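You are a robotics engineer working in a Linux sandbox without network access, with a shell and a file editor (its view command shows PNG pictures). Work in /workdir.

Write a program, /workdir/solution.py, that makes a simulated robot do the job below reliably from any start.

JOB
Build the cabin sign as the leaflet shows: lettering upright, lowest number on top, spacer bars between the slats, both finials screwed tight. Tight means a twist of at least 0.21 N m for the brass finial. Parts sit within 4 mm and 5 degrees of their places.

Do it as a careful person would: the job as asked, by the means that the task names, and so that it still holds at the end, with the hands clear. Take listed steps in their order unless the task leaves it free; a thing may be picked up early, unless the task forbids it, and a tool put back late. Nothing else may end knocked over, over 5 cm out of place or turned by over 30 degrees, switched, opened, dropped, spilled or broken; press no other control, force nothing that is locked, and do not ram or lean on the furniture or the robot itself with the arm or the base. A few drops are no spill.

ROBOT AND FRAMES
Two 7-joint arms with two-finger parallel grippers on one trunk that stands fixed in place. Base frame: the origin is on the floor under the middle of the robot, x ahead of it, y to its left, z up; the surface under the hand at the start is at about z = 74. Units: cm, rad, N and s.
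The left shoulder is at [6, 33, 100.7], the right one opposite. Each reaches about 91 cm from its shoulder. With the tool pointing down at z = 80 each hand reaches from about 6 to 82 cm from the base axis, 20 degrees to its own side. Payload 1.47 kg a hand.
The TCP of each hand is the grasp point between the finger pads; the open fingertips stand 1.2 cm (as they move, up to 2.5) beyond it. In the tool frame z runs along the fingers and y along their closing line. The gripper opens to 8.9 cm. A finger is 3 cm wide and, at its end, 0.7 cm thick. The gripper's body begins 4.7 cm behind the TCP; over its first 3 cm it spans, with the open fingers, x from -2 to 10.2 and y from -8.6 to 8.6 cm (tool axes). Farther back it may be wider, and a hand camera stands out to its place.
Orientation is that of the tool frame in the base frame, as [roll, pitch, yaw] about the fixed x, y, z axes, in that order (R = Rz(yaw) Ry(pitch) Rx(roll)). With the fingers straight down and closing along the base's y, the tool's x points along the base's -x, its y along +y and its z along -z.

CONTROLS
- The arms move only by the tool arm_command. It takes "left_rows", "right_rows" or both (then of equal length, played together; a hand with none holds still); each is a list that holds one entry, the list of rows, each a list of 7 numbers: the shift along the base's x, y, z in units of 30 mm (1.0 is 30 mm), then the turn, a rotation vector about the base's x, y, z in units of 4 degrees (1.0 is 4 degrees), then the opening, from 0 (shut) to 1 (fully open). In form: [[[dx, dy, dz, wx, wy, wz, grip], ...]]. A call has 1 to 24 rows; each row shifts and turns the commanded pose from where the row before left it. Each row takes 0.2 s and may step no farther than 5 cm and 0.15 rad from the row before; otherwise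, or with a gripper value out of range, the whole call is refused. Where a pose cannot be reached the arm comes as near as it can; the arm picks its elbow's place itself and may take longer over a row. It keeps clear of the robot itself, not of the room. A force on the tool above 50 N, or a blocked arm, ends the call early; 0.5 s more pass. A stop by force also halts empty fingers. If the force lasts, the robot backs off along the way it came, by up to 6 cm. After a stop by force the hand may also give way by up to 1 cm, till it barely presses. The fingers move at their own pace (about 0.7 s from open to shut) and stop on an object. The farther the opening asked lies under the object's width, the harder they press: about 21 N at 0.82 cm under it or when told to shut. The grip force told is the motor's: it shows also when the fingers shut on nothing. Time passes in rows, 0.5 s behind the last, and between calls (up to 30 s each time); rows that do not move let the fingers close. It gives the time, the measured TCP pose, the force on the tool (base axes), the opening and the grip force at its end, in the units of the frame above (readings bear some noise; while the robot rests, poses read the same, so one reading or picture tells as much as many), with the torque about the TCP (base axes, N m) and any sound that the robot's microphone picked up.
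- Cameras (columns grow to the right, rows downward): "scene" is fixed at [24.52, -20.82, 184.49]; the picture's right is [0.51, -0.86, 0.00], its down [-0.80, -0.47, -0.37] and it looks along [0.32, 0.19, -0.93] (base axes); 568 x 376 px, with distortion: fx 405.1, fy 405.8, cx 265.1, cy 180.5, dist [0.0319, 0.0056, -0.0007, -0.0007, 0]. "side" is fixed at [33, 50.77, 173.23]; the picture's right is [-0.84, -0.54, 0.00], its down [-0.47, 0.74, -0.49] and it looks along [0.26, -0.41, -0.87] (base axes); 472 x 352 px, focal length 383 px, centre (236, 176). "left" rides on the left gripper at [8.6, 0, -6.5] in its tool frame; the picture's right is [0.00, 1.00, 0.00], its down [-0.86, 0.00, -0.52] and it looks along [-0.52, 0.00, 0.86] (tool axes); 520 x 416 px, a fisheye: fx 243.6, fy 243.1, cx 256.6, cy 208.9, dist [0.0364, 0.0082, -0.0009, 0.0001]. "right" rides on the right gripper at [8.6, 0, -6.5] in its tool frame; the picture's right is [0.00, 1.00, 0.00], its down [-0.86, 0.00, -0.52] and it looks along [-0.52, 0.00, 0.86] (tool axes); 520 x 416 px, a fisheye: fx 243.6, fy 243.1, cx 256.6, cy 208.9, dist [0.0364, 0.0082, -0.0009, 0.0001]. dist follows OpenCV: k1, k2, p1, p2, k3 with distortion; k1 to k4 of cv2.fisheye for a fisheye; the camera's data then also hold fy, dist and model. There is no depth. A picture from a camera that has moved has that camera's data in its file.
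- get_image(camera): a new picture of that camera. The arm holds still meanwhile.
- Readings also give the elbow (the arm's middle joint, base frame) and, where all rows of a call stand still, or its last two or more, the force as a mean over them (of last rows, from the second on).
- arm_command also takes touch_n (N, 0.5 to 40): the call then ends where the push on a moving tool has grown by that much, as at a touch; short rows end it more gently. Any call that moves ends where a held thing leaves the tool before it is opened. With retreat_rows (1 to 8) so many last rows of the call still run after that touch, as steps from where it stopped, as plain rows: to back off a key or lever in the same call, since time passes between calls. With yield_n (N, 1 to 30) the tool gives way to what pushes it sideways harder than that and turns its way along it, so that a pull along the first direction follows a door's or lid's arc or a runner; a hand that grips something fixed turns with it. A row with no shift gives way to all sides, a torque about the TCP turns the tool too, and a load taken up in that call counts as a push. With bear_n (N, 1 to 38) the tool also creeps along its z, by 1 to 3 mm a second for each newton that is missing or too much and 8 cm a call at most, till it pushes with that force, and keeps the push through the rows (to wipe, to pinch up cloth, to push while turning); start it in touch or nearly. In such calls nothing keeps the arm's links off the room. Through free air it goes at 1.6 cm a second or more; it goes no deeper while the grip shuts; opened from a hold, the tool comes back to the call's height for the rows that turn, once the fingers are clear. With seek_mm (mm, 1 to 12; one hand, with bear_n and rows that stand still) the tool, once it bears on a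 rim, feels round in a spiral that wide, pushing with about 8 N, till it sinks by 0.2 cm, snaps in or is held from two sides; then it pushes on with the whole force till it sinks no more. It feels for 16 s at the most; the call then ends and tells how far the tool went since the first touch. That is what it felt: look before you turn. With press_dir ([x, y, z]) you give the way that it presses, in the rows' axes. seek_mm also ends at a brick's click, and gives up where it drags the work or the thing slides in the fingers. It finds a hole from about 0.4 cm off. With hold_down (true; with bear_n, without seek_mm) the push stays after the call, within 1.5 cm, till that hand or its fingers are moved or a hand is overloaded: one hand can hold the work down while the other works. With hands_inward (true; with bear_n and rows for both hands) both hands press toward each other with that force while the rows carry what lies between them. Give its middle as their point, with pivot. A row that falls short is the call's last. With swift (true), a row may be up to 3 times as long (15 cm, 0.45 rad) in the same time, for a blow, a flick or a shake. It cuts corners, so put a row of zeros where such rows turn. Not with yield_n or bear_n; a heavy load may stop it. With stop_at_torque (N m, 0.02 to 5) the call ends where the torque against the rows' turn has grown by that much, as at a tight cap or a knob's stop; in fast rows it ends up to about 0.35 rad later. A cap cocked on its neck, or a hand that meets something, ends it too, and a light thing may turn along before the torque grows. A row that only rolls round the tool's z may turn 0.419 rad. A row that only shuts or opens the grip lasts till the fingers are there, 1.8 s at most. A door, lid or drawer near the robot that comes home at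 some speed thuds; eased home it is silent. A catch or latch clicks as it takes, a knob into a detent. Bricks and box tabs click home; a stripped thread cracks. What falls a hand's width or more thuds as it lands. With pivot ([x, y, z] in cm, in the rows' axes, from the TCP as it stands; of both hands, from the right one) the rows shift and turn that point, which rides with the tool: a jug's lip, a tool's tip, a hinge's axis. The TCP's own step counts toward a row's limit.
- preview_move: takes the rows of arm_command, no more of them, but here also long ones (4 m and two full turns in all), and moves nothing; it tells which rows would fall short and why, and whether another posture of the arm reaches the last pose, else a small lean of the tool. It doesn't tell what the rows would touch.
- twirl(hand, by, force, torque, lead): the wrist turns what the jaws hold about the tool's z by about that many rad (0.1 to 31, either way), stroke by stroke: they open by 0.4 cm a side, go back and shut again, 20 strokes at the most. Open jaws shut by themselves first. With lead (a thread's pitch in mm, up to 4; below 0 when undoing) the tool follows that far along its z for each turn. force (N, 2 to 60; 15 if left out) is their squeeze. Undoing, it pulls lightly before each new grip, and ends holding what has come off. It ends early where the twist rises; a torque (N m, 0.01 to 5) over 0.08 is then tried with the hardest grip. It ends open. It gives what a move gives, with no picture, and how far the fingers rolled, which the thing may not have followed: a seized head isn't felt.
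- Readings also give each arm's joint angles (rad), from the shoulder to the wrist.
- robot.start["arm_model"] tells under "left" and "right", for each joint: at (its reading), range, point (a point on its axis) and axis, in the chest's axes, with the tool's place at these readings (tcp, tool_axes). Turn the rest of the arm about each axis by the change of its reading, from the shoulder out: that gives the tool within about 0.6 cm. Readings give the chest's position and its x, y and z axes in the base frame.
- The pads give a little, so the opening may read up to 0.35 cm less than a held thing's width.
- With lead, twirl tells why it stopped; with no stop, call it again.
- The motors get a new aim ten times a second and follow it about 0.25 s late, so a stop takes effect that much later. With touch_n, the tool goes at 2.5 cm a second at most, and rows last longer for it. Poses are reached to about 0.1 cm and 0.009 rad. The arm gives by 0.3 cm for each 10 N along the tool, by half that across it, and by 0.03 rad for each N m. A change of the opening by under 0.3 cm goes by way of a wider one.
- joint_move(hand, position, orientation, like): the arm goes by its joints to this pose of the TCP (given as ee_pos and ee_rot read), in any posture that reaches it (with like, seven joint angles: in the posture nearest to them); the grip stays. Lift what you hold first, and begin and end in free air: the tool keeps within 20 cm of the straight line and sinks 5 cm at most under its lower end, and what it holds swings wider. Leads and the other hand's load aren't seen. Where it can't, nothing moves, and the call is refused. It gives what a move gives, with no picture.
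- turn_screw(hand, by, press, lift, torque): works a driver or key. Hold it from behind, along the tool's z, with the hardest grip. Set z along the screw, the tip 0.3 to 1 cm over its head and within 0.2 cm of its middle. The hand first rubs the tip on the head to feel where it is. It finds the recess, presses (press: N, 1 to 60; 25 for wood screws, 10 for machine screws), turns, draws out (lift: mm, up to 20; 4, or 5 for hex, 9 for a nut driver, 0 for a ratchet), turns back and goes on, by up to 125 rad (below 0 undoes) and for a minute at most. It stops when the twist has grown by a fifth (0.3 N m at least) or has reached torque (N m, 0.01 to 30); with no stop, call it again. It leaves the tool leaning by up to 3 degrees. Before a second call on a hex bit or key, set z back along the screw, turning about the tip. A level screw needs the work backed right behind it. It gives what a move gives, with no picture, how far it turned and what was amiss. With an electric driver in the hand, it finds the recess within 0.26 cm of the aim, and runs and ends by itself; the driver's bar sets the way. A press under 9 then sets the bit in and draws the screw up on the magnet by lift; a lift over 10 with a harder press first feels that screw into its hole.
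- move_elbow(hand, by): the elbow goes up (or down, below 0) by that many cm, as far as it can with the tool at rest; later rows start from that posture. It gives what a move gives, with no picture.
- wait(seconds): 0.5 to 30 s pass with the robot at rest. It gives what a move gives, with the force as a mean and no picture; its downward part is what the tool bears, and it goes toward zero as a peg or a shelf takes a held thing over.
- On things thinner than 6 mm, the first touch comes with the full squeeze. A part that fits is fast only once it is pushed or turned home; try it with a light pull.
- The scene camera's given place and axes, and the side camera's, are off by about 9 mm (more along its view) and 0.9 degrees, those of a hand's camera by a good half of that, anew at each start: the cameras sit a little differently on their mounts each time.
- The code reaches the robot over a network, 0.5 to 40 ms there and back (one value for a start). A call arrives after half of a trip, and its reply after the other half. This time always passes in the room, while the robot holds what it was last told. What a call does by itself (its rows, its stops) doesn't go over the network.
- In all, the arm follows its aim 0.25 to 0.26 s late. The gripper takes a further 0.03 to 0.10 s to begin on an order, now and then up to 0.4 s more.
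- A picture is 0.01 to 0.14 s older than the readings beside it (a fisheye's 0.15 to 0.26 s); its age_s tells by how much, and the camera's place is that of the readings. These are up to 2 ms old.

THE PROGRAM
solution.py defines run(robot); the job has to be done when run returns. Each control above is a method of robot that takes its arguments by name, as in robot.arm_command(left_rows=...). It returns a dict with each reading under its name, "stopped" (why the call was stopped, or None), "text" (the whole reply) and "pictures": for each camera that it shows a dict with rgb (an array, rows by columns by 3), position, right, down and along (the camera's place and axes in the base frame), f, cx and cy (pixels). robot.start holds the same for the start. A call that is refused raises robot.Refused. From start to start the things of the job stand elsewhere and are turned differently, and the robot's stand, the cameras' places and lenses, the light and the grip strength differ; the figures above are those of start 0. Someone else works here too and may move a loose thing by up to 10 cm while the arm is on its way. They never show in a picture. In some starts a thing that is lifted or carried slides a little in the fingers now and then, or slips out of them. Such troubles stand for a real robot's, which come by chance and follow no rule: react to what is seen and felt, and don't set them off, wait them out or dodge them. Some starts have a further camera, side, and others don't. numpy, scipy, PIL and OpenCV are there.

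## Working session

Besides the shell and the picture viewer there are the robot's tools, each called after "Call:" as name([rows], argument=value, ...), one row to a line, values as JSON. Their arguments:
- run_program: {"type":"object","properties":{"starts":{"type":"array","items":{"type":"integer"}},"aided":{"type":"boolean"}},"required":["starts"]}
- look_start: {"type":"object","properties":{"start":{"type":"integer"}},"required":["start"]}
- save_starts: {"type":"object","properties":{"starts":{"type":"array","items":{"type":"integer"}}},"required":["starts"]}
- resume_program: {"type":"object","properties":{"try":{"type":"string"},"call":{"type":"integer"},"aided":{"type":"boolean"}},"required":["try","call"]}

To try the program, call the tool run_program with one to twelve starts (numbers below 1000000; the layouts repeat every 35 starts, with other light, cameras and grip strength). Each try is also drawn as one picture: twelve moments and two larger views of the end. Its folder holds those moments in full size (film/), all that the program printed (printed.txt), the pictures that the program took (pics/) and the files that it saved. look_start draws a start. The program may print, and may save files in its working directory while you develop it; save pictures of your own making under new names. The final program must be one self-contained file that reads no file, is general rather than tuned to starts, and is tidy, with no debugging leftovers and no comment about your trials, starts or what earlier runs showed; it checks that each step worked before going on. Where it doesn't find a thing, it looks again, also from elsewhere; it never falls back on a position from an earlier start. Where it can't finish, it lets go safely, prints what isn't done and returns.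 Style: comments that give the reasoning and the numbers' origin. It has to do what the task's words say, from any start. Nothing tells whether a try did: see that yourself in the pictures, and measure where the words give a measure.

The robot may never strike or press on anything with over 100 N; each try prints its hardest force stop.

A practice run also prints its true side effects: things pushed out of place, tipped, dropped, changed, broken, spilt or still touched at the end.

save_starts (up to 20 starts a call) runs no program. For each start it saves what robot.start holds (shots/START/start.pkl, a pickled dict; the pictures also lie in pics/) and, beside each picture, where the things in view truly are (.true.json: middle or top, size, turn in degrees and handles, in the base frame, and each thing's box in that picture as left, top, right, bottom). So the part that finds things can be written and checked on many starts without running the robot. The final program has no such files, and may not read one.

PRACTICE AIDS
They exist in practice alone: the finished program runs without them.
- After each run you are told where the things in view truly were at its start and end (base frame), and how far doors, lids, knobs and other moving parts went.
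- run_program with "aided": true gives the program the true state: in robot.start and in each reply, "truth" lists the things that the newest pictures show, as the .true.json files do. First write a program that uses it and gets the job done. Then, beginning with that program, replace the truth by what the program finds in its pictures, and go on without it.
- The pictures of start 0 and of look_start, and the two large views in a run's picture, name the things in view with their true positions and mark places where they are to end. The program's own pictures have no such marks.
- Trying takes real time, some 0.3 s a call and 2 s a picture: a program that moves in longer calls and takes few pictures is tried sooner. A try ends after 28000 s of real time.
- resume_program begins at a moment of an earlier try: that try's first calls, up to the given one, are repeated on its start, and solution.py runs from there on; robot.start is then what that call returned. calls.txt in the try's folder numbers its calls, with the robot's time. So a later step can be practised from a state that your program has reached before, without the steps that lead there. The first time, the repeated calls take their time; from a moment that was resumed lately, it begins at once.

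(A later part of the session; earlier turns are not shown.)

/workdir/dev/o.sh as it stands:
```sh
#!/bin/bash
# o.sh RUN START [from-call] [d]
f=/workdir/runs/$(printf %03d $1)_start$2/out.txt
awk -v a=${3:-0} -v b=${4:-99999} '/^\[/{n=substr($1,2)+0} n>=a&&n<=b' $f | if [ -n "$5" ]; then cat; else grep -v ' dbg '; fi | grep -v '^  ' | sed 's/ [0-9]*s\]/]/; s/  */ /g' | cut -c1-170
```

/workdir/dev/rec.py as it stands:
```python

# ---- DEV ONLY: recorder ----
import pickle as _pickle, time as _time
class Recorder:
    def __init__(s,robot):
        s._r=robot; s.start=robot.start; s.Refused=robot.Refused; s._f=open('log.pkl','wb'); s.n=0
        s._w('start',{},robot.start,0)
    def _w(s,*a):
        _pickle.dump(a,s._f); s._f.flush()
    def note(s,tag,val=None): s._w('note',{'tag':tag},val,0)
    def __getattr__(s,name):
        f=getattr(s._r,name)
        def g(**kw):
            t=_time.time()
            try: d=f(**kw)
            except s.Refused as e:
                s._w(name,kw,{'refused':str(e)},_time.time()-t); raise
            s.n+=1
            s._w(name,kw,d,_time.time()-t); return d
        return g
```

Call:
run_program(starts=[1082,1083,1084,146,147,151,152,156,161,162,166,169])

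```text
start 1082: the program ran to its end; ended at 1726 s after 816 calls; force stops 0; side effects: none; picture: runs/040_start1082/film.png
truly, at the start (base frame, cm): sign plinth middle [60.7, 6.8, 75.8], turned -160.0 degrees; grooved post middle [48.0, -13.2, 75.7], turned 105.0 degrees; grooved post middle [54.0, -42.6, 76.2], turned 129.0 degrees; blue name slat middle [57.3, -30.0, 76.6], turned -180.0 degrees; spacer bar middle [54.5, 41.4, 76.2], turned 177.0 degrees; red name slat middle [57.3, -20.8, 76.6], turned -180.0 degrees; spacer bar middle [58.1, 37.7, 76.2], turned -176.0 degrees; black name slat middle [57.3, -34.6, 76.6], turned -180.0 degrees; spacer bar middle [58.3, 34.1, 76.2], turned -176.0 degrees; green name slat middle [57.3, -25.4, 76.6], turned -180.0 degrees; top rail middle [62.2, 28.5, 76.2], turned -176.0 degrees; brass finial middle [74.4, 41.3, 76.9], turned 94.0 degrees; brass finial middle [74.8, 35.1, 76.9], turned 94.0 degrees; slat board middle [60.8, -27.7, 75.5], turned -90.0 degrees; spacer board middle [61.8, 34.3, 74.8], turned -86.0 degrees
truly, at the end (base frame, cm): sign plinth middle [56.8, 7.3, 75.8], turned -134.0 degrees; grooved post middle [47.7, -2.0, 86.7], turned 43.0 degrees; grooved post middle [65.9, 16.6, 86.7], turned -138.0 degrees; blue name slat middle [56.8, 7.4, 79.4], turned -134.0 degrees; spacer bar middle [56.8, 7.3, 86.6], turned -134.0 degrees; red name slat middle [56.8, 7.3, 84.2], turned -134.0 degrees; spacer bar middle [56.8, 7.3, 91.4], turned -134.0 degrees; black name slat middle [56.8, 7.3, 89.0], turned -134.0 degrees; spacer bar middle [56.8, 7.4, 81.8], turned -134.0 degrees; green name slat middle [56.8, 7.3, 93.8], turned -134.0 degrees; top rail middle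 [56.8, 7.4, 96.4], turned -134.0 degrees; brass finial middle [65.9, 16.6, 99.1], turned 71.0 degrees; brass finial middle [47.7, -2.0, 99.1], turned 16.0 degrees; green plaque middle [32.1, -70.0, 95.7], turned -180.0 degrees
truly, parts that move: lacquer spray button slides from 0 (shut) to 3 (open) mm: -0 at the start, -0 to -0 on the way, -0 at the end
[812] the sign is built

start 1083: the program ran to its end; ended at 1626 s after 776 calls; force stops 0; side effects: none; picture: runs/040_start1083/film.png
truly, at the start (base frame, cm): sign plinth middle [67.5, 14.7, 75.8], turned 68.0 degrees; grooved post middle [81.6, -26.9, 75.7], turned -27.0 degrees; grooved post middle [52.0, -5.2, 76.1], turned 79.0 degrees; blue name slat middle [57.3, -20.0, 76.6], turned -180.0 degrees; spacer bar middle [53.7, 53.4, 75.5], turned 171.0 degrees; red name slat middle [57.3, -10.8, 76.6], turned -180.0 degrees; spacer bar middle [57.3, 46.9, 76.2], turned -180.0 degrees; black name slat middle [60.8, -30.2, 76.4], turned -39.0 degrees; spacer bar middle [57.3, 43.3, 76.2], turned -180.0 degrees; green name slat middle [57.3, -15.4, 76.6], turned -180.0 degrees; top rail middle [60.8, 37.5, 76.2], turned -180.0 degrees; brass finial middle [75.5, 51.3, 76.9], turned 23.0 degrees; brass finial middle [73.8, 43.3, 76.9], turned 90.0 degrees; slat board middle [60.8, -17.7, 75.5], turned -90.0 degrees; spacer board middle [60.8, 43.3, 74.8], turned -90.0 degrees
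truly, at the end (base frame, cm): sign plinth middle [60.1, 12.0, 75.8], turned 60.0 degrees; grooved post middle [66.6, 23.3, 86.7], turned -123.0 degrees; grooved post middle [53.6, 0.8, 86.7], turned 57.0 degrees; blue name slat middle [60.2, 12.1, 79.4], turned -119.0 degrees; spacer bar middle [60.1, 12.0, 91.4], turned 60.0 degrees; red name slat middle [60.1, 12.0, 84.2], turned 61.0 degrees; spacer bar middle [60.1, 12.0, 86.6], turned -120.0 degrees; black name slat middle [60.2, 12.1, 89.0], turned 60.0 degrees; spacer bar middle [60.1, 12.0, 81.8], turned 61.0 degrees; green name slat middle [60.1, 12.1, 93.8], turned -119.0 degrees; top rail middle [60.0, 12.0, 96.4], turned -120.0 degrees; brass finial middle [66.6, 23.3, 99.1], turned 12.0 degrees; brass finial middle [53.6, 0.8, 99.1], turned -111.0 degrees; green plaque middle [32.1, -60.0, 95.7], turned -180.0 degrees; lacquer spray can middle [-2.0, -57.0, 103.8], turned -180.0 degrees
[771] the sign is built

start 1084: the program ran to its end; ended at 1146 s after 611 calls; force stops 0; side effects: cabin leaflet is still touched; picture: runs/040_start1084/film.png
truly, at the start (base frame, cm): sign plinth middle [45.5, 6.7, 75.8], turned 79.0 degrees; grooved post middle [76.4, -4.3, 85.3], turned 157.0 degrees; grooved post middle [73.3, 4.8, 75.7], turned -114.0 degrees; blue name slat middle [52.3, -25.0, 76.6], turned -180.0 degrees; spacer bar middle [52.5, 47.3, 76.2], turned 178.0 degrees; red name slat middle [52.3, -15.8, 76.6], turned -180.0 degrees; spacer bar middle [52.3, 43.8, 76.2], turned 178.0 degrees; black name slat middle [58.5, -35.7, 75.0], turned 170.0 degrees; spacer bar middle [52.2, 40.2, 76.2], turned 178.0 degrees; green name slat middle [52.3, -20.4,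 76.6], turned -180.0 degrees; top rail middle [55.4, 34.2, 76.2], turned 178.0 degrees; brass finial middle [68.9, 45.7, 76.9], turned 88.0 degrees; brass finial middle [68.6, 39.5, 76.9], turned 88.0 degrees; spacer board middle [55.7, 40.0, 74.8], turned -92.0 degrees; cabin sign leaflet middle [85.5, 39.3, 87.3], turned -86.0 degrees; slat board middle [55.8, -22.7, 75.5], turned -90.0 degrees
truly, at the end (base frame, cm): sign plinth middle [45.5, 6.7, 75.8], turned 79.0 degrees; grooved post middle [47.9, 19.4, 86.7], turned -100.0 degrees; grooved post middle [43.1, -6.1, 86.7], turned 79.0 degrees; blue name slat middle [45.4, 6.6, 79.4], turned -100.0 degrees; spacer bar middle [52.5, 47.3, 76.2], turned 178.0 degrees; red name slat middle [45.6, 6.7, 84.2], turned -101.0 degrees; spacer bar middle [45.5, 6.6, 81.8], turned 80.0 degrees; black name slat middle [58.5, -35.7, 75.0], turned 170.0 degrees; spacer bar middle [52.2, 40.2, 76.2], turned 178.0 degrees; green name slat middle [52.3, -20.4, 76.6], turned -180.0 degrees; top rail middle [55.4, 34.2, 76.2], turned 178.0 degrees; brass finial middle [68.9, 45.7, 76.9], turned 88.0 degrees; brass finial middle [68.6, 39.5, 76.9], turned 88.0 degrees; cabin sign leaflet middle [86.6, 39.5, 87.3], turned -86.0 degrees; spacer board middle [55.7, 40.0, 74.8], turned -92.0 degrees; green plaque middle [27.1, -65.0, 95.7], turned -180.0 degrees
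[611] CRASH RuntimeError('dev cap')

start 146: the program ran to its end; ended at 1520 s after 707 calls; force stops 0; side effects: none; picture: runs/040_start146/film.png
truly, at the start (base frame, cm): sign plinth middle [63.4, 8.1, 75.8], turned 73.0 degrees; grooved post middle [42.5, -4.9, 85.3], turned -86.0 degrees; grooved post middle [79.3, -25.0, 75.7], turned -165.0 degrees; blue name slat middle [52.3, -25.0, 76.6], turned -180.0 degrees; spacer bar middle [52.3, 45.5, 76.2], turned 180.0 degrees; red name slat middle [52.3, -15.8, 76.6], turned -180.0 degrees; spacer bar middle [52.3, 41.9, 76.2], turned 180.0 degrees; black name slat middle [52.3, -29.6, 76.6], turned -180.0 degrees; spacer bar middle [52.3, 38.3, 76.2], turned 180.0 degrees; green name slat middle [52.3, -20.4, 76.6], turned -180.0 degrees; top rail middle [42.3, 16.6, 75.5], turned -102.0 degrees; brass finial middle [68.1, 45.4, 76.9], turned 73.0 degrees; brass finial middle [68.8, 38.3, 76.9], turned 90.0 degrees; spacer board middle [55.8, 38.3, 74.8], turned -90.0 degrees; slat board middle [55.8, -22.7, 75.5], turned -90.0 degrees
truly, at the end (base frame, cm): sign plinth middle [60.8, 5.5, 75.8], turned 65.0 degrees; grooved post middle [66.3, 17.2, 86.7], turned -118.0 degrees; grooved post middle [55.3, -6.3, 86.7], turned 62.0 degrees; blue name slat middle [60.8, 5.5, 79.4], turned -115.0 degrees; spacer bar middle [60.8, 5.5, 91.4], turned -115.0 degrees; red name slat middle [60.8, 5.5, 84.2], turned 65.0 degrees; spacer bar middle [60.7, 5.4, 86.6], turned -115.0 degrees; black name slat middle [60.8, 5.5, 89.0], turned -115.0 degrees; spacer bar middle [60.8, 5.4, 81.8], turned -115.0 degrees; green name slat middle [60.8, 5.5, 93.8], turned -115.0 degrees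; top rail middle [60.8, 5.5, 96.4], turned -115.0 degrees; brass finial middle [55.3, -6.3, 99.1], turned -97.0 degrees; brass finial middle [66.3, 17.2, 99.1], turned -36.0 degrees; green plaque middle [27.0, -65.0, 95.7], turned 180.0 degrees
truly, parts that move: lacquer spray button slides from 0 (shut) to 3 (open) mm: -0 at the start, -0 to -0 on the way, -0 at the end
[703] the sign is built

start 147: the program ran to its end; ended at 1503 s after 753 calls; force stops 0; side effects: none; picture: runs/040_start147/film.png
truly, at the start (base frame, cm): sign plinth middle [60.2, 1.1, 75.8], turned -83.0 degrees; grooved post middle [82.6, -9.6, 75.7], turned -1.0 degrees; grooved post middle [70.8, -41.8, 76.1], turned -67.0 degrees; blue name slat middle [57.3, -30.0, 76.6], turned -180.0 degrees; spacer bar middle [57.9, 40.2, 76.2], turned -178.0 degrees; red name slat middle [57.3, -20.8, 76.6], turned -180.0 degrees; spacer bar middle [58.0, 36.6, 76.2], turned -178.0 degrees; black name slat middle [57.3, -34.6, 76.6], turned -180.0 degrees; spacer bar middle [58.1, 33.0, 76.2], turned -178.0 degrees; green name slat middle [57.3, -25.4, 76.6], turned -180.0 degrees; top rail middle [76.4, 2.1, 74.6], turned 86.0 degrees; brass finial middle [74.4, 39.7, 76.9], turned 92.0 degrees; brass finial middle [75.1, 34.8, 76.9], turned -50.0 degrees; spacer board middle [61.6, 33.1, 74.8], turned -88.0 degrees; slat board middle [60.8, -27.7, 75.5], turned -90.0 degrees
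truly, at the end (base frame, cm): sign plinth middle [60.2, 1.1, 75.8], turned -83.0 degrees; grooved post middle [58.6, 14.0, 86.7], turned -86.0 degrees; grooved post middle [61.8, -11.7, 86.7], turned 94.0 degrees; blue name slat middle [60.2, 1.0, 79.4], turned -83.0 degrees; spacer bar middle [60.2, 1.1, 91.4], turned 97.0 degrees; red name slat middle [60.2, 1.1, 84.2], turned -83.0 degrees; spacer bar middle [60.2, 1.2, 86.6], turned 97.0 degrees; black name slat middle [60.2, 1.2, 89.0], turned -83.0 degrees; spacer bar middle [60.2, 1.2, 81.8], turned 97.0 degrees; green name slat middle [60.2, 1.2, 93.8], turned 97.0 degrees; top rail middle [60.2, 1.2, 96.4], turned 97.0 degrees; brass finial middle [58.6, 14.0, 99.1], turned -81.0 degrees; brass finial middle [61.7, -11.7, 99.1], turned 17.0 degrees; green plaque middle [32.1, -70.0, 95.7], turned -180.0 degrees; lacquer spray can middle [-2.0, -67.0, 103.8], turned -180.0 degrees
truly, parts that move: lacquer spray button slides from 0 (shut) to 3 (open) mm: -0 at the start, -0 to -0 on the way, -0 at the end
[750] the sign is built

start 151: the program ran to its end; ended at 1653 s after 774 calls; force stops 0; side effects: none; picture: runs/040_start151/film.png
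truly, at the start (base frame, cm): sign plinth middle [65.2, 4.2, 75.8], turned -92.0 degrees; grooved post middle [54.3, -7.6, 75.7], turned 3.0 degrees; grooved post middle [79.2, -18.6, 75.7], turned 4.0 degrees; blue name slat middle [57.3, -30.0, 76.6], turned -180.0 degrees; spacer bar middle [58.4, 41.6, 76.2], turned 178.0 degrees; red name slat middle [57.3, -20.8, 76.6], turned -180.0 degrees; spacer bar middle [58.3, 38.0, 76.2], turned 178.0 degrees; black name slat middle [63.3, -40.7, 75.8], turned 5.0 degrees; spacer bar middle [58.1, 34.4, 76.2], turned 178.0 degrees; green name slat middle [57.3, -25.4, 76.6], turned -180.0 degrees; top rail middle [61.4, 28.4, 76.2], turned 178.0 degrees; brass finial middle [76.4, 41.2, 76.9], turned -151.0 degrees; brass finial middle [74.6, 33.7, 76.9], turned 88.0 degrees; slat board middle [60.8, -27.7, 75.5], turned -90.0 degrees; spacer board middle [61.6, 34.2, 74.8], turned -92.0 degrees
truly, at the end (base frame, cm): sign plinth middle [57.6, 4.3, 75.8], turned -111.0 degrees; grooved post middle [52.9, -7.8, 86.7], turned 66.0 degrees; grooved post middle [62.2, 16.4, 86.7], turned -114.0 degrees; blue name slat middle [57.6, 4.3, 79.4], turned -111.0 degrees; spacer bar middle [57.6, 4.2, 91.4], turned -111.0 degrees; red name slat middle [57.6, 4.3, 84.2], turned -111.0 degrees; spacer bar middle [57.6, 4.2, 86.6], turned 69.0 degrees; black name slat middle [57.5, 4.2, 89.0], turned 69.0 degrees; spacer bar middle [57.5, 4.2, 81.8], turned 69.0 degrees; green name slat middle [57.6, 4.2, 93.8], turned -111.0 degrees; top rail middle [57.5, 4.3, 96.4], turned 69.0 degrees; brass finial middle [62.2, 16.3, 99.1], turned -114.0 degrees; brass finial middle [52.9, -7.8, 99.1], turned -33.0 degrees; green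 plaque middle [32.1, -70.0, 95.7], turned -180.0 degrees
[770] the sign is built

start 152: the program ran to its end; ended at 856 s after 477 calls; force stops 0; side effects: none; picture: runs/040_start152/film.png
truly, at the start (base frame, cm): sign plinth middle [67.2, 7.4, 75.8], turned 82.0 degrees; grooved post middle [80.6, 9.0, 75.7], turned 28.0 degrees; grooved post middle [66.2, -34.4, 76.2], turned 81.0 degrees; blue name slat middle [57.4, -24.6, 76.6], turned -177.0 degrees; spacer bar middle [58.3, 45.2, 76.2], turned 179.0 degrees; red name slat middle [57.0, -15.4, 76.6], turned -177.0 degrees; spacer bar middle [58.3, 41.6, 76.2], turned 179.0 degrees; black name slat middle [57.6, -29.2, 76.6], turned -177.0 degrees; spacer bar middle [58.2, 38.0, 76.2], turned 179.0 degrees; green name slat middle [57.2, -20.0, 76.6], turned -177.0 degrees; top rail middle [61.7, 54.8, 74.6], turned 167.0 degrees; brass finial middle [74.8, 44.0, 76.9], turned 89.0 degrees; brass finial middle [74.7, 37.8, 76.9], turned 89.0 degrees; slat board middle [60.8, -22.1, 75.5], turned -87.0 degrees
truly, at the end (base frame, cm): sign plinth middle [60.7, 7.2, 75.8], turned 67.0 degrees; grooved post middle [80.6, 9.0, 75.7], turned 28.0 degrees; grooved post middle [65.8, 19.1, 86.7], turned -113.0 degrees; blue name slat middle [57.4, -24.6, 76.6], turned -177.0 degrees; spacer bar middle [58.3, 45.2, 76.2], turned 179.0 degrees; red name slat middle [57.0, -15.4, 76.6], turned -177.0 degrees; spacer bar middle [58.3, 41.6, 76.2], turned 179.0 degrees; black name slat middle [57.6, -29.2, 76.6], turned -177.0 degrees; spacer bar middle [58.2, 38.0, 76.2], turned 179.0 degrees; green name slat middle [57.2, -20.0, 76.6], turned -177.0 degrees; top rail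 middle [61.7, 54.8, 74.6], turned 167.0 degrees; brass finial middle [74.8, 44.0, 76.9], turned 89.0 degrees; brass finial middle [74.7, 37.8, 76.9], turned 89.0 degrees; green plaque middle [32.1, -65.0, 95.7], turned -180.0 degrees; cabin sign leaflet middle [91.2, 37.8, 87.3], turned -89.0 degrees; slat board middle [60.8, -22.1, 75.5], turned -87.0 degrees
[477] CRASH RuntimeError('dev cap')

start 156: the program ran to its end; ended at 1503 s after 730 calls; force stops 0; side effects: none; picture: runs/040_start156/film.png
truly, at the start (base frame, cm): sign plinth middle [64.6, 5.5, 75.8], turned 179.0 degrees; grooved post middle [52.6, -40.6, 75.7], turned -126.0 degrees; grooved post middle [53.0, -43.2, 79.1], turned -126.0 degrees; blue name slat middle [52.3, -25.0, 76.6], turned -180.0 degrees; spacer bar middle [52.3, 45.5, 76.2], turned -180.0 degrees; red name slat middle [52.3, -15.8, 76.6], turned -180.0 degrees; spacer bar middle [52.3, 41.9, 76.2], turned -180.0 degrees; black name slat middle [52.3, -29.6, 76.6], turned -180.0 degrees; spacer bar middle [52.3, 38.3, 76.2], turned -180.0 degrees; green name slat middle [52.3, -20.4, 76.6], turned -180.0 degrees; top rail middle [51.9, 22.8, 75.1], turned -22.0 degrees; brass finial middle [68.8, 44.5, 76.9], turned 90.0 degrees; brass finial middle [67.5, 38.7, 76.9], turned 101.0 degrees; spacer board middle [55.8, 38.3, 74.8], turned -90.0 degrees; slat board middle [55.8, -22.7, 75.5], turned -90.0 degrees; cabin sign leaflet middle [84.0, 35.9, 87.3], turned -89.0 degrees
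truly, at the end (base frame, cm): sign plinth middle [51.7, 5.1, 75.8], turned 136.0 degrees; grooved post middle [60.9, -3.9, 86.7], turned 133.0 degrees; grooved post middle [42.4, 14.2, 86.7], turned -48.0 degrees; blue name slat middle [51.7, 5.1, 79.4], turned -44.0 degrees; spacer bar middle [51.7, 5.1, 91.4], turned 136.0 degrees; red name slat middle [51.7, 5.1, 84.2], turned 136.0 degrees; spacer bar middle [51.7, 5.1, 86.6], turned 136.0 degrees; black name slat middle [51.7, 5.1, 89.0], turned 136.0 degrees; spacer bar middle [51.7, 5.1, 81.8], turned 136.0 degrees; green name slat middle [51.6, 5.2, 93.8], turned -44.0 degrees; top rail middle [51.7, 5.2, 96.4], turned -44.0 degrees; brass finial middle [42.4, 14.2, 99.1], turned 125.0 degrees; brass finial middle [60.9, -3.9, 99.1], turned -60.0 degrees; green plaque middle [27.0, -65.0, 95.7], turned 180.0 degrees; lacquer spray can middle [-7.0, -62.0, 103.8], turned 180.0 degrees
truly, parts that move: lacquer spray button slides from 0 (shut) to 3 (open) mm: -0 at the start, -0 to -0 on the way, -0 at the end
[727] the sign is built

start 161: the program ran to its end; ended at 1408 s after 754 calls; force stops 0; side effects: cabin finial is still touched; cabin finial was dropped, not set down; cabin finial was dropped, not set down; picture: runs/040_start161/film.png
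truly, at the start (base frame, cm): sign plinth middle [69.9, 7.6, 75.8], turned -86.0 degrees; grooved post middle [66.9, -37.5, 75.7], turned 110.0 degrees; grooved post middle [83.6, -9.8, 76.2], turned 109.0 degrees; blue name slat middle [57.3, -25.0, 76.6], turned -180.0 degrees; spacer bar middle [57.7, 46.4, 76.2], turned 178.0 degrees; red name slat middle [57.3, -15.8, 76.6], turned -180.0 degrees; spacer bar middle [57.6, 42.8, 76.2], turned 178.0 degrees; black name slat middle [57.3, -29.6, 76.6], turned -180.0 degrees; spacer bar middle [57.4, 39.2, 76.2], turned 178.0 degrees; green name slat middle [57.3, -20.4, 76.6], turned -180.0 degrees; top rail middle [60.7, 33.2, 76.2], turned 178.0 degrees; brass finial middle [74.2, 44.7, 76.9], turned 88.0 degrees; brass finial middle [73.9, 38.6, 76.9], turned 88.0 degrees; spacer board middle [60.9, 39.0, 74.8], turned -92.0 degrees; slat board middle [60.8, -22.7, 75.5], turned -90.0 degrees
truly, at the end (base frame, cm): sign plinth middle [58.2, 6.2, 75.8], turned -123.0 degrees; grooved post middle [51.1, -4.7, 86.7], turned 57.0 degrees; grooved post middle [65.2, 17.1, 86.7], turned -123.0 degrees; blue name slat middle [58.1, 6.2, 79.4], turned -123.0 degrees; spacer bar middle [58.2, 6.2, 91.4], turned 57.0 degrees; red name slat middle [58.3, 6.2, 84.2], turned 57.0 degrees; spacer bar middle [58.2, 6.1, 86.6], turned -123.0 degrees; black name slat middle [58.2, 6.3, 89.0], turned -123.0 degrees; spacer bar middle [58.2, 6.2, 81.8], turned 57.0 degrees; green name slat middle [58.2, 6.3, 93.8], turned -123.0 degrees; top rail middle [58.2, 6.2, 96.4], turned 57.0 degrees; brass finial middle [74.2, 39.1, 76.1], turned 179.0 degrees; brass finial middle [70.5, 30.4, 85.0], turned -50.0 degrees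; spacer board middle [60.9, 39.1, 74.8], turned -92.0 degrees; cabin sign leaflet middle [91.0, 36.9, 87.3], turned -91.0 degrees; slat board middle [60.8, -22.7, 75.5], turned -90.0 degrees
truly, parts that move: lacquer spray button slides from 0 (shut) to 3 (open) mm: -0 at the start, -0 to -0 on the way, -0 at the end
[754] CRASH RuntimeError('dev cap')

start 162: the program ran to its end; ended at 1385 s after 649 calls; force stops 0; side effects: none; picture: runs/040_start162/film.png
truly, at the start (base frame, cm): sign plinth middle [50.0, 4.3, 75.8], turned 81.0 degrees; grooved post middle [76.7, -14.6, 75.7], turned -148.0 degrees; grooved post middle [82.2, -40.6, 75.7], turned 163.0 degrees; blue name slat middle [55.0, -29.0, 76.6], turned 178.0 degrees; spacer bar middle [58.4, 42.3, 76.2], turned 174.0 degrees; red name slat middle [55.3, -19.8, 76.6], turned 178.0 degrees; spacer bar middle [58.0, 38.7, 76.2], turned 174.0 degrees; black name slat middle [54.9, -33.6, 76.6], turned 178.0 degrees; spacer bar middle [57.7, 35.1, 76.2], turned 174.0 degrees; green name slat middle [55.2, -24.4, 76.6], turned 178.0 degrees; top rail middle [60.6, 29.0, 76.2], turned 174.0 degrees; brass finial middle [74.7, 39.7, 76.9], turned 84.0 degrees; brass finial middle [74.1, 33.5, 76.9], turned 84.0 degrees; spacer board middle [61.2, 34.8, 74.8], turned -96.0 degrees; slat board middle [58.6, -26.8, 75.5], turned -92.0 degrees
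truly, at the end (base frame, cm): sign plinth middle [50.0, 4.3, 75.8], turned 81.0 degrees; grooved post middle [48.0, -8.5, 86.7], turned 79.0 degrees; grooved post middle [51.9, 17.2, 86.7], turned -102.0 degrees; blue name slat middle [50.0, 4.4, 79.4], turned -98.0 degrees; spacer bar middle [49.9, 4.2, 91.4], turned 82.0 degrees; red name slat middle [49.9, 4.3, 84.2], turned -98.0 degrees; spacer bar middle [49.9, 4.3, 86.6], turned 82.0 degrees; black name slat middle [50.0, 4.4, 89.0], turned -98.0 degrees; spacer bar middle [49.9, 4.3, 81.8], turned 82.0 degrees; green name slat middle [49.9, 4.4, 93.8], turned -98.0 degrees; top rail middle [49.9, 4.3, 96.4], turned 82.0 degrees; brass finial middle [51.9, 17.2, 99.1], turned -7.0 degrees; brass finial middle [48.0, -8.5, 99.1], turned -148.0 degrees; green plaque middle [32.1, -70.0, 95.7], turned -180.0 degrees; lacquer spray can middle [-2.0, -67.0, 103.8], turned -180.0 degrees
[646] the sign is built

start 166: the program ran to its end; ended at 1473 s after 697 calls; force stops 0; side effects: none; picture: runs/040_start166/film.png
truly, at the start (base frame, cm): sign plinth middle [58.1, 13.9, 75.8], turned -16.0 degrees; grooved post middle [55.7, -4.0, 75.7], turned 71.0 degrees; grooved post middle [82.8, -8.0, 75.7], turned -120.0 degrees; blue name slat middle [57.3, -25.0, 76.6], turned 180.0 degrees; spacer bar middle [55.9, 45.6, 76.2], turned -175.0 degrees; red name slat middle [57.3, -15.8, 76.6], turned 180.0 degrees; spacer bar middle [56.2, 42.0, 76.2], turned -175.0 degrees; black name slat middle [51.4, -34.5, 76.4], turned -147.0 degrees; spacer bar middle [56.5, 38.4, 76.2], turned -175.0 degrees; green name slat middle [57.3, -20.4, 76.6], turned 180.0 degrees; top rail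 middle [60.5, 32.9, 76.2], turned -175.0 degrees; brass finial middle [73.3, 47.4, 76.9], turned 178.0 degrees; brass finial middle [73.0, 39.8, 76.9], turned 95.0 degrees; slat board middle [60.8, -22.7, 75.5], turned -90.0 degrees; spacer board middle [60.0, 38.7, 74.8], turned -85.0 degrees
truly, at the end (base frame, cm): sign plinth middle [54.3, 5.7, 75.8], turned -59.0 degrees; grooved post middle [61.0, -5.5, 86.7], turned 119.0 degrees; grooved post middle [47.6, 16.8, 86.7], turned -62.0 degrees; blue name slat middle [54.3, 5.7, 79.4], turned -59.0 degrees; spacer bar middle [54.3, 5.7, 91.4], turned 121.0 degrees; red name slat middle [54.3, 5.7, 84.2], turned 121.0 degrees; spacer bar middle [54.3, 5.7, 86.6], turned 121.0 degrees; black name slat middle [54.3, 5.7, 89.0], turned 121.0 degrees; spacer bar middle [54.3, 5.7, 81.8], turned 121.0 degrees; green name slat middle [54.3, 5.8, 93.8], turned -59.0 degrees; top rail middle [54.4, 5.8, 96.4], turned 121.0 degrees; brass finial middle [47.6, 16.8, 99.1], turned -142.0 degrees; brass finial middle [61.0, -5.5, 99.1], turned -36.0 degrees; green plaque middle [32.0, -65.0, 95.7], turned 180.0 degrees; lacquer spray can middle [-2.0, -62.0, 103.8], turned 180.0 degrees
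[695] the sign is built

start 169: the program ran to its end; ended at 1942 s after 900 calls; force stops 0; side effects: none; picture: runs/040_start169/film.png
truly, at the start (base frame, cm): sign plinth middle [58.7, 0.1, 75.8], turned -48.0 degrees; grooved post middle [65.1, -42.4, 76.1], turned 68.0 degrees; grooved post middle [84.3, -31.7, 75.7], turned -156.0 degrees; blue name slat middle [57.3, -30.0, 76.6], turned -180.0 degrees; spacer bar middle [57.9, 40.8, 76.2], turned -175.0 degrees; red name slat middle [57.3, -20.8, 76.6], turned -180.0 degrees; spacer bar middle [58.3, 37.2, 76.2], turned -175.0 degrees; black name slat middle [57.3, -34.6, 76.6], turned -180.0 degrees; spacer bar middle [58.6, 33.7, 76.2], turned -175.0 degrees; green name slat middle [57.3, -25.4, 76.6], turned -180.0 degrees; top rail middle [62.6, 28.2, 76.2], turned -175.0 degrees; brass finial middle [74.5, 41.4, 76.9], turned 95.0 degrees; brass finial middle [75.0, 35.2, 76.9], turned 95.0 degrees; slat board middle [60.8, -27.7, 75.5], turned -90.0 degrees
truly, at the end (base frame, cm): sign plinth middle [49.9, 2.8, 75.8], turned -83.0 degrees; grooved post middle [51.5, -10.0, 86.7], turned 95.0 degrees; grooved post middle [48.2, 15.6, 86.7], turned -85.0 degrees; blue name slat middle [49.9, 2.9, 79.4], turned -83.0 degrees; spacer bar middle [49.9, 2.8, 91.4], turned 98.0 degrees; red name slat middle [49.9, 2.8, 84.2], turned -82.0 degrees; spacer bar middle [49.9, 2.8, 86.6], turned 98.0 degrees; black name slat middle [49.9, 2.8, 89.0], turned -82.0 degrees; spacer bar middle [49.9, 2.8, 81.8], turned 98.0 degrees; green name slat middle [49.9, 2.8, 93.8], turned -83.0 degrees; top rail middle [49.8, 2.8, 96.4], turned 97.0 degrees; brass finial middle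 [51.5, -10.0, 99.1], turned -28.0 degrees; brass finial middle [48.2, 15.6, 99.1], turned 133.0 degrees; green plaque middle [32.1, -70.0, 95.7], turned -180.0 degrees; lacquer spray can middle [-2.0, -67.0, 103.8], turned -180.0 degrees
truly, parts that move: lacquer spray button slides from 0 (shut) to 3 (open) mm: -0 at the start, -0 to -0 on the way, -0 at the end
[895] the sign is built
```

```bash
cd /workdir && for s in 1084 152 161; do echo "=== $s"; from=$([ $s = 1084 ] && echo 290 || ([ $s = 152 ] && echo 150 || echo 560)); dev/o.sh 40 $s $from | grep -v " off \|at 0.3\|entered\|twirl\| seat " | cut -c1-130 | head -32; done
```

```text
=== 1084
[301] the spacer is not where it was
[312] review spacer [76.34 47.36 74.06] False lost
[312] == checkpoint spacer
[322] no hand can take the spacer to its place
[331] no hand can take the spacer to its place
[331] there is no room to draw the spacer out
[342] review spacer [77.4 29.65 75.65] False lost
[378] review spacer [77.41 29.69 75.65] False lost
[378] == checkpoint spacer
[391] the spacer is not where it was
[402] review spacer [77.92 29.82 74.21] False lost
[435] review spacer [77.86 29.96 75.3 ] False lost
[435] == checkpoint spacer
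[445] no hand can take the spacer to its place
[445] no hand can take the spacer to its place
[445] there is no room to draw the spacer out
[456] review spacer [77.66 30.15 75.69] False lost
[456] == checkpoint spacer
[466] no hand can take the spacer to its place
[475] no hand can take the spacer to its place
[475] there is no room to draw the spacer out
[487] review spacer [77.81 30.26 75.31] False lost
[487] == checkpoint spacer
[497] no hand can take the spacer to its place
[497] no hand can take the spacer to its place
[497] there is no room to draw the spacer out
[508] review spacer [77.76 29.87 75.31] False lost
[541] review spacer [77.86 29.9 75.29] False lost
[541] == checkpoint spacer
[554] the spacer is not where it was
[565] review spacer [77.75 30.17 75.58] False lost
[598] review spacer [77.75 30.12 75.53] False lost
=== 152
[155] built True [-0.03 0.03 0. ] [ 0.02 -0.11 -0.24]
[155] == checkpoint post
[168] no hand can take the post to its place
[168] no hand can draw the post out
[180] review post [80.65 8.98 75.7 ] True lost
[180] == checkpoint post
[192] no hand can take the post to its place
[192] no hand can draw the post out
[204] review post [80.64 8.95 75.7 ] True lost
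[237] review post [80.65 8.96 75.7 ] True lost
[237] == checkpoint post
[247] no hand can take the post to its place
[247] no hand can draw the post out
[259] review post [80.64 8.96 75.7 ] True lost
[259] == checkpoint post
[271] no hand can take the post to its place
[271] no hand can draw the post out
[283] review post [80.64 8.95 75.7 ] True lost
[283] == checkpoint post
[295] no hand can take the post to its place
[295] no hand can draw the post out
[307] review post [80.64 8.96 75.7 ] True lost
[340] review post [80.65 8.97 75.7 ] True lost
[340] == checkpoint post
[350] no hand can take the post to its place
[350] no hand can draw the post out
[362] review post [80.64 8.95 75.7 ] True lost
[362] == checkpoint post
[374] no hand can take the post to its place
[374] no hand can draw the post out
[386] review post [80.64 8.97 75.7 ] True lost
[386] == checkpoint post
=== 161
[563] DROP finial [ 62.83 26.78 101.12]
[565] the finial has slipped out of the fingers
[579] review finial [62.84 26.73 76.75] True lost
[579] == checkpoint finial
[597] the finial has slipped out of the fingers
[599] stopped in row 1 (left hand): the held thing left the tool; the commanded pose is now the measured one
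[612] review finial [70.02 25.53 75.37] False lost
[612] == checkpoint finial
[625] no hand can take the finial to its place
[634] DROP finial [74.47 41.31 89.52]
[636] the finial has slipped out of the fingers
[649] review finial [74.18 38.49 76.15] False lost
[649] == checkpoint finial
[649] no hand can take the finial to its place
[658] no hand can take the finial to its place
[668] DROP finial [67.3 26.51 90.63]
[670] the finial has slipped out of the fingers
[684] review finial [69.91 29.8 76.24] False lost
[684] == checkpoint finial
[693] no hand can take the finial to its place
[693] no hand can take the finial to its place
[702] the finial cannot be set down
[715] review plinth [58.29 6.12 75.8 ] True lost
[715] == checkpoint finial
[715] the hands cannot pass the finial to each other
[715] the hands cannot pass the finial to each other
[728] review plinth [58.19 6.2 75.8 ] True lost
[728] == checkpoint finial
[728] the hands cannot pass the finial to each other
[741] review plinth [58.21 6.18 75.8 ] True lost
[741] == checkpoint finial
[741] the hands cannot pass the finial to each other
```

View /workdir/runs/040_start1084/film.png

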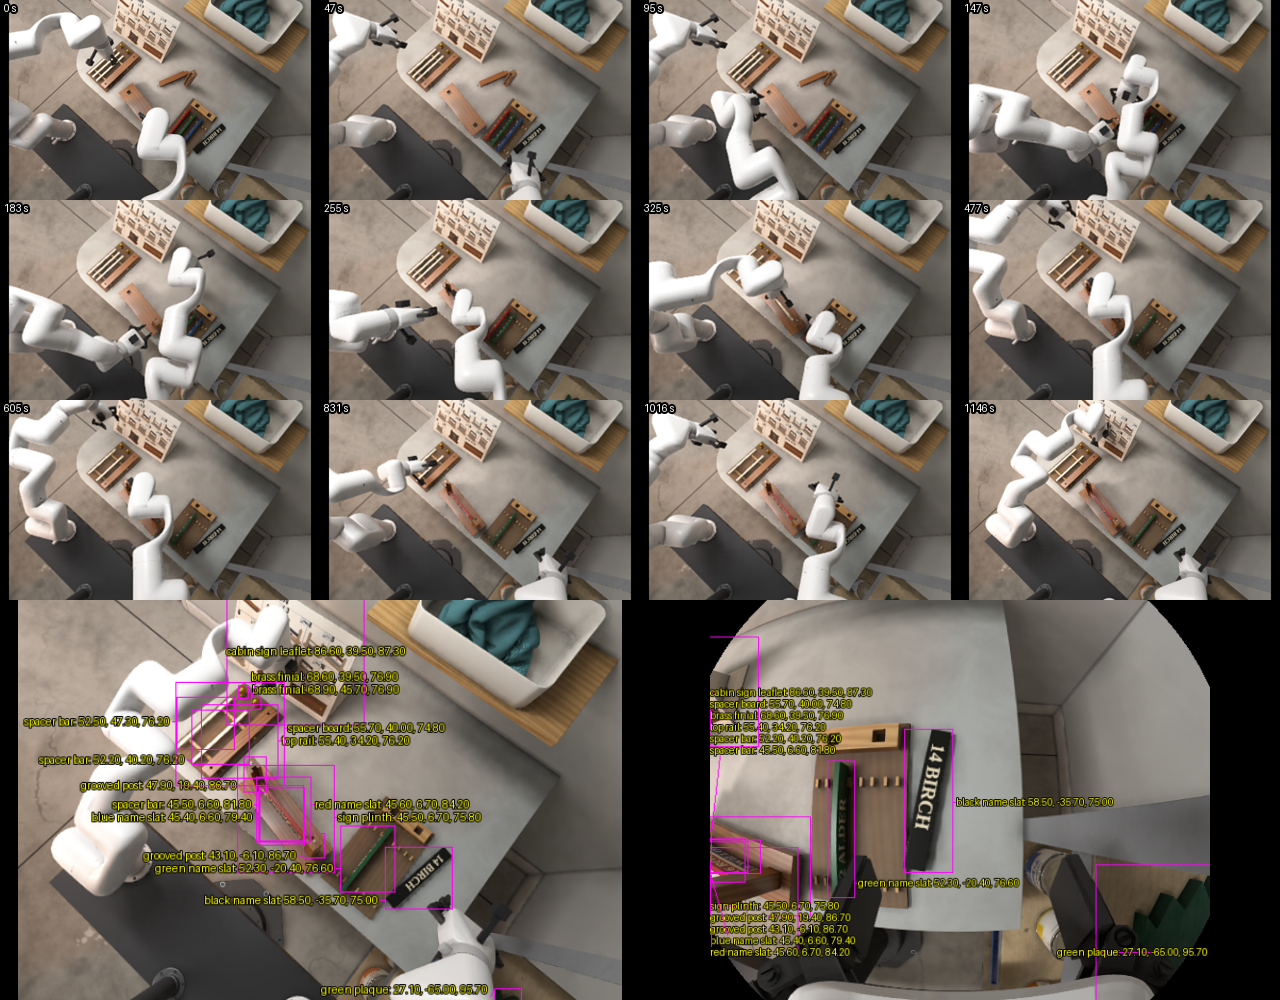

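```bash
cd /workdir && ls src dev && wc -l src/*.py && ls -d runs/* 2>/dev/null | tail -15; ls
```

```text
dev:
ba.py
base.py
build.py
build2.py
calls.py
colours.py
det.py
dims.py
drops.py
ed.py
fake.py
fit0.py
gmm.py
hooks.py
label.py
logs.py
mont.py
o.sh
off.py
rec.py
relabel.py
rerun.py
see.py
show.py
surv.py
text.py
truth.py
xarm.py
zoom.py

src:
a_geom.py
b_kin.py
c_shapes.py
d_arm.py
e_cell.py
f_view.py
g_fit.py
h_find.py
i_look.py
j_grasp.py
k_hands.py
l_site.py
m_sign.py
    95 src/a_geom.py
    83 src/b_kin.py
   256 src/c_shapes.py
   231 src/d_arm.py
   201 src/e_cell.py
   159 src/f_view.py
   154 src/g_fit.py
   394 src/h_find.py
   219 src/i_look.py
   153 src/j_grasp.py
   381 src/k_hands.py
   155 src/l_site.py
   371 src/m_sign.py
  2852 total
runs/039_start1079
runs/040_start1082
runs/040_start1083
runs/040_start1084
runs/040_start146
runs/040_start147
runs/040_start151
runs/040_start152
runs/040_start156
runs/040_start161
runs/040_start162
runs/040_start166
runs/040_start169
runs/908_start1
runs/908_start31
dev
pics
runs
shots
solution.py
src
src_030
src_031
src_035
src_038
start0
tmp
```

```bash
cd /workdir && cat dev/o.sh && cat dev/build.py && cat dev/ed.py && cat tmp/rt.py
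```

```text
#!/bin/bash
# o.sh RUN START [from-call] [d]
f=/workdir/runs/$(printf %03d $1)_start$2/out.txt
awk -v a=${3:-0} -v b=${4:-99999} '/^\[/{n=substr($1,2)+0} n>=a&&n<=b' $f | if [ -n "$5" ]; then cat; else grep -v ' dbg '; fi | grep -v '^  ' | sed 's/ [0-9]*s\]/]/; s/  */ /g' | cut -c1-170
# usage: build.py [final | RUN START CHECKPOINT_CALL]
import sys,glob,re,pickle,base64,zlib; sys.path.insert(0,'/workdir/dev')
src=''.join(open(f).read().rstrip('\n')+'\n' if i==0 else '\n\n'+open(f).read().strip('\n')+'\n' for i,f in enumerate(sorted(glob.glob('/workdir/src/*.py'))))
if sys.argv[1:]==['final']:
    src=''.join(l for l in src.splitlines(True) if not re.match(r'\s*(DEBUG\.append|CHECKPOINT|RESTORE|print\(f?" )',l))
    open('/workdir/solution.py','w').write(src); sys.exit()
state,call=None,0
if len(sys.argv)>1:
    from logs import load
    cks=[d for n,kw,d,t in load(sys.argv[1],sys.argv[2]) if n=='note' and kw['tag']=='ck']
    print([(t,n) for t,n,_ in cks])
    tag,call,state=[c for c in cks if len(sys.argv)<4 or c[1]<=int(sys.argv[3])][-1]; print('resume at call',call,tag)
blob=base64.b64encode(zlib.compress(pickle.dumps(state))).decode()
open('/workdir/solution.py','w').write(src+open('/workdir/dev/rec.py').read()+open('/workdir/dev/hooks.py').read()+f'_STATE=_pickle.loads(_zl.decompress(_b64.b64decode("{blob}"))); _CALL0={call}\n')
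compile(open('/workdir/solution.py').read(),'solution.py','exec')
def sub(path,old,new,count=1):
    p='/workdir/src/'+path.removesuffix('.py')+'.py'; s=open(p).read()
    assert s.count(old)>=1,(path,old[:60]); assert count!=1 or s.count(old)==1,('many',path,old[:60])
    open(p,'w').write(s.replace(old,new))
def fun(path,name,new):
    """replaces a whole def (or class) by name; new='' deletes it"""
    import re
    p='/workdir/src/'+path.removesuffix('.py')+'.py'; L=open(p).read().split('\n')
    ks=[k for k,l in enumerate(L) if re.match(r'\s*(def|class) '+name+r'\b',l)]; assert len(ks)==1,(path,name,ks)
    a=ks[0]; ind=len(L[a])-len(L[a].lstrip()); b=a+1
    while b<len(L) and (not L[b].strip() or len(L[b])-len(L[b].lstrip())>ind): b+=1
    while not L[b-1].strip(): b-=1
    while L[a-1].strip().startswith('@'): a-=1
    if not new:
        while not L[a-1].strip(): a-=1
    L[a:b]=new.strip('\n').split('\n') if new else []
    open(p,'w').write('\n'.join(L))
exec(open('/workdir/dev/off.py').read())
def at(run,s,call):
    c,_=snap(run,s,[call]); n=0
    for name,kw,d,t in load(run,s)[1:]:
        if name=='note' or 'refused' in d: continue
        n+=1
        if n>call: break
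        if name!='get_image':
            for a in c.arms: a.read(d); a.aim=a.tool.copy()
    return c
if __name__=='__main__':
  for call in (79,161):
    c=at(19,42,call)
    for a in c.arms:
        print(a.side,a.held,a.tool[:3,3],a.tool[:3,2],a.q,a.gap)
    print(c.plinth.T[:3,3],c.middle)
```

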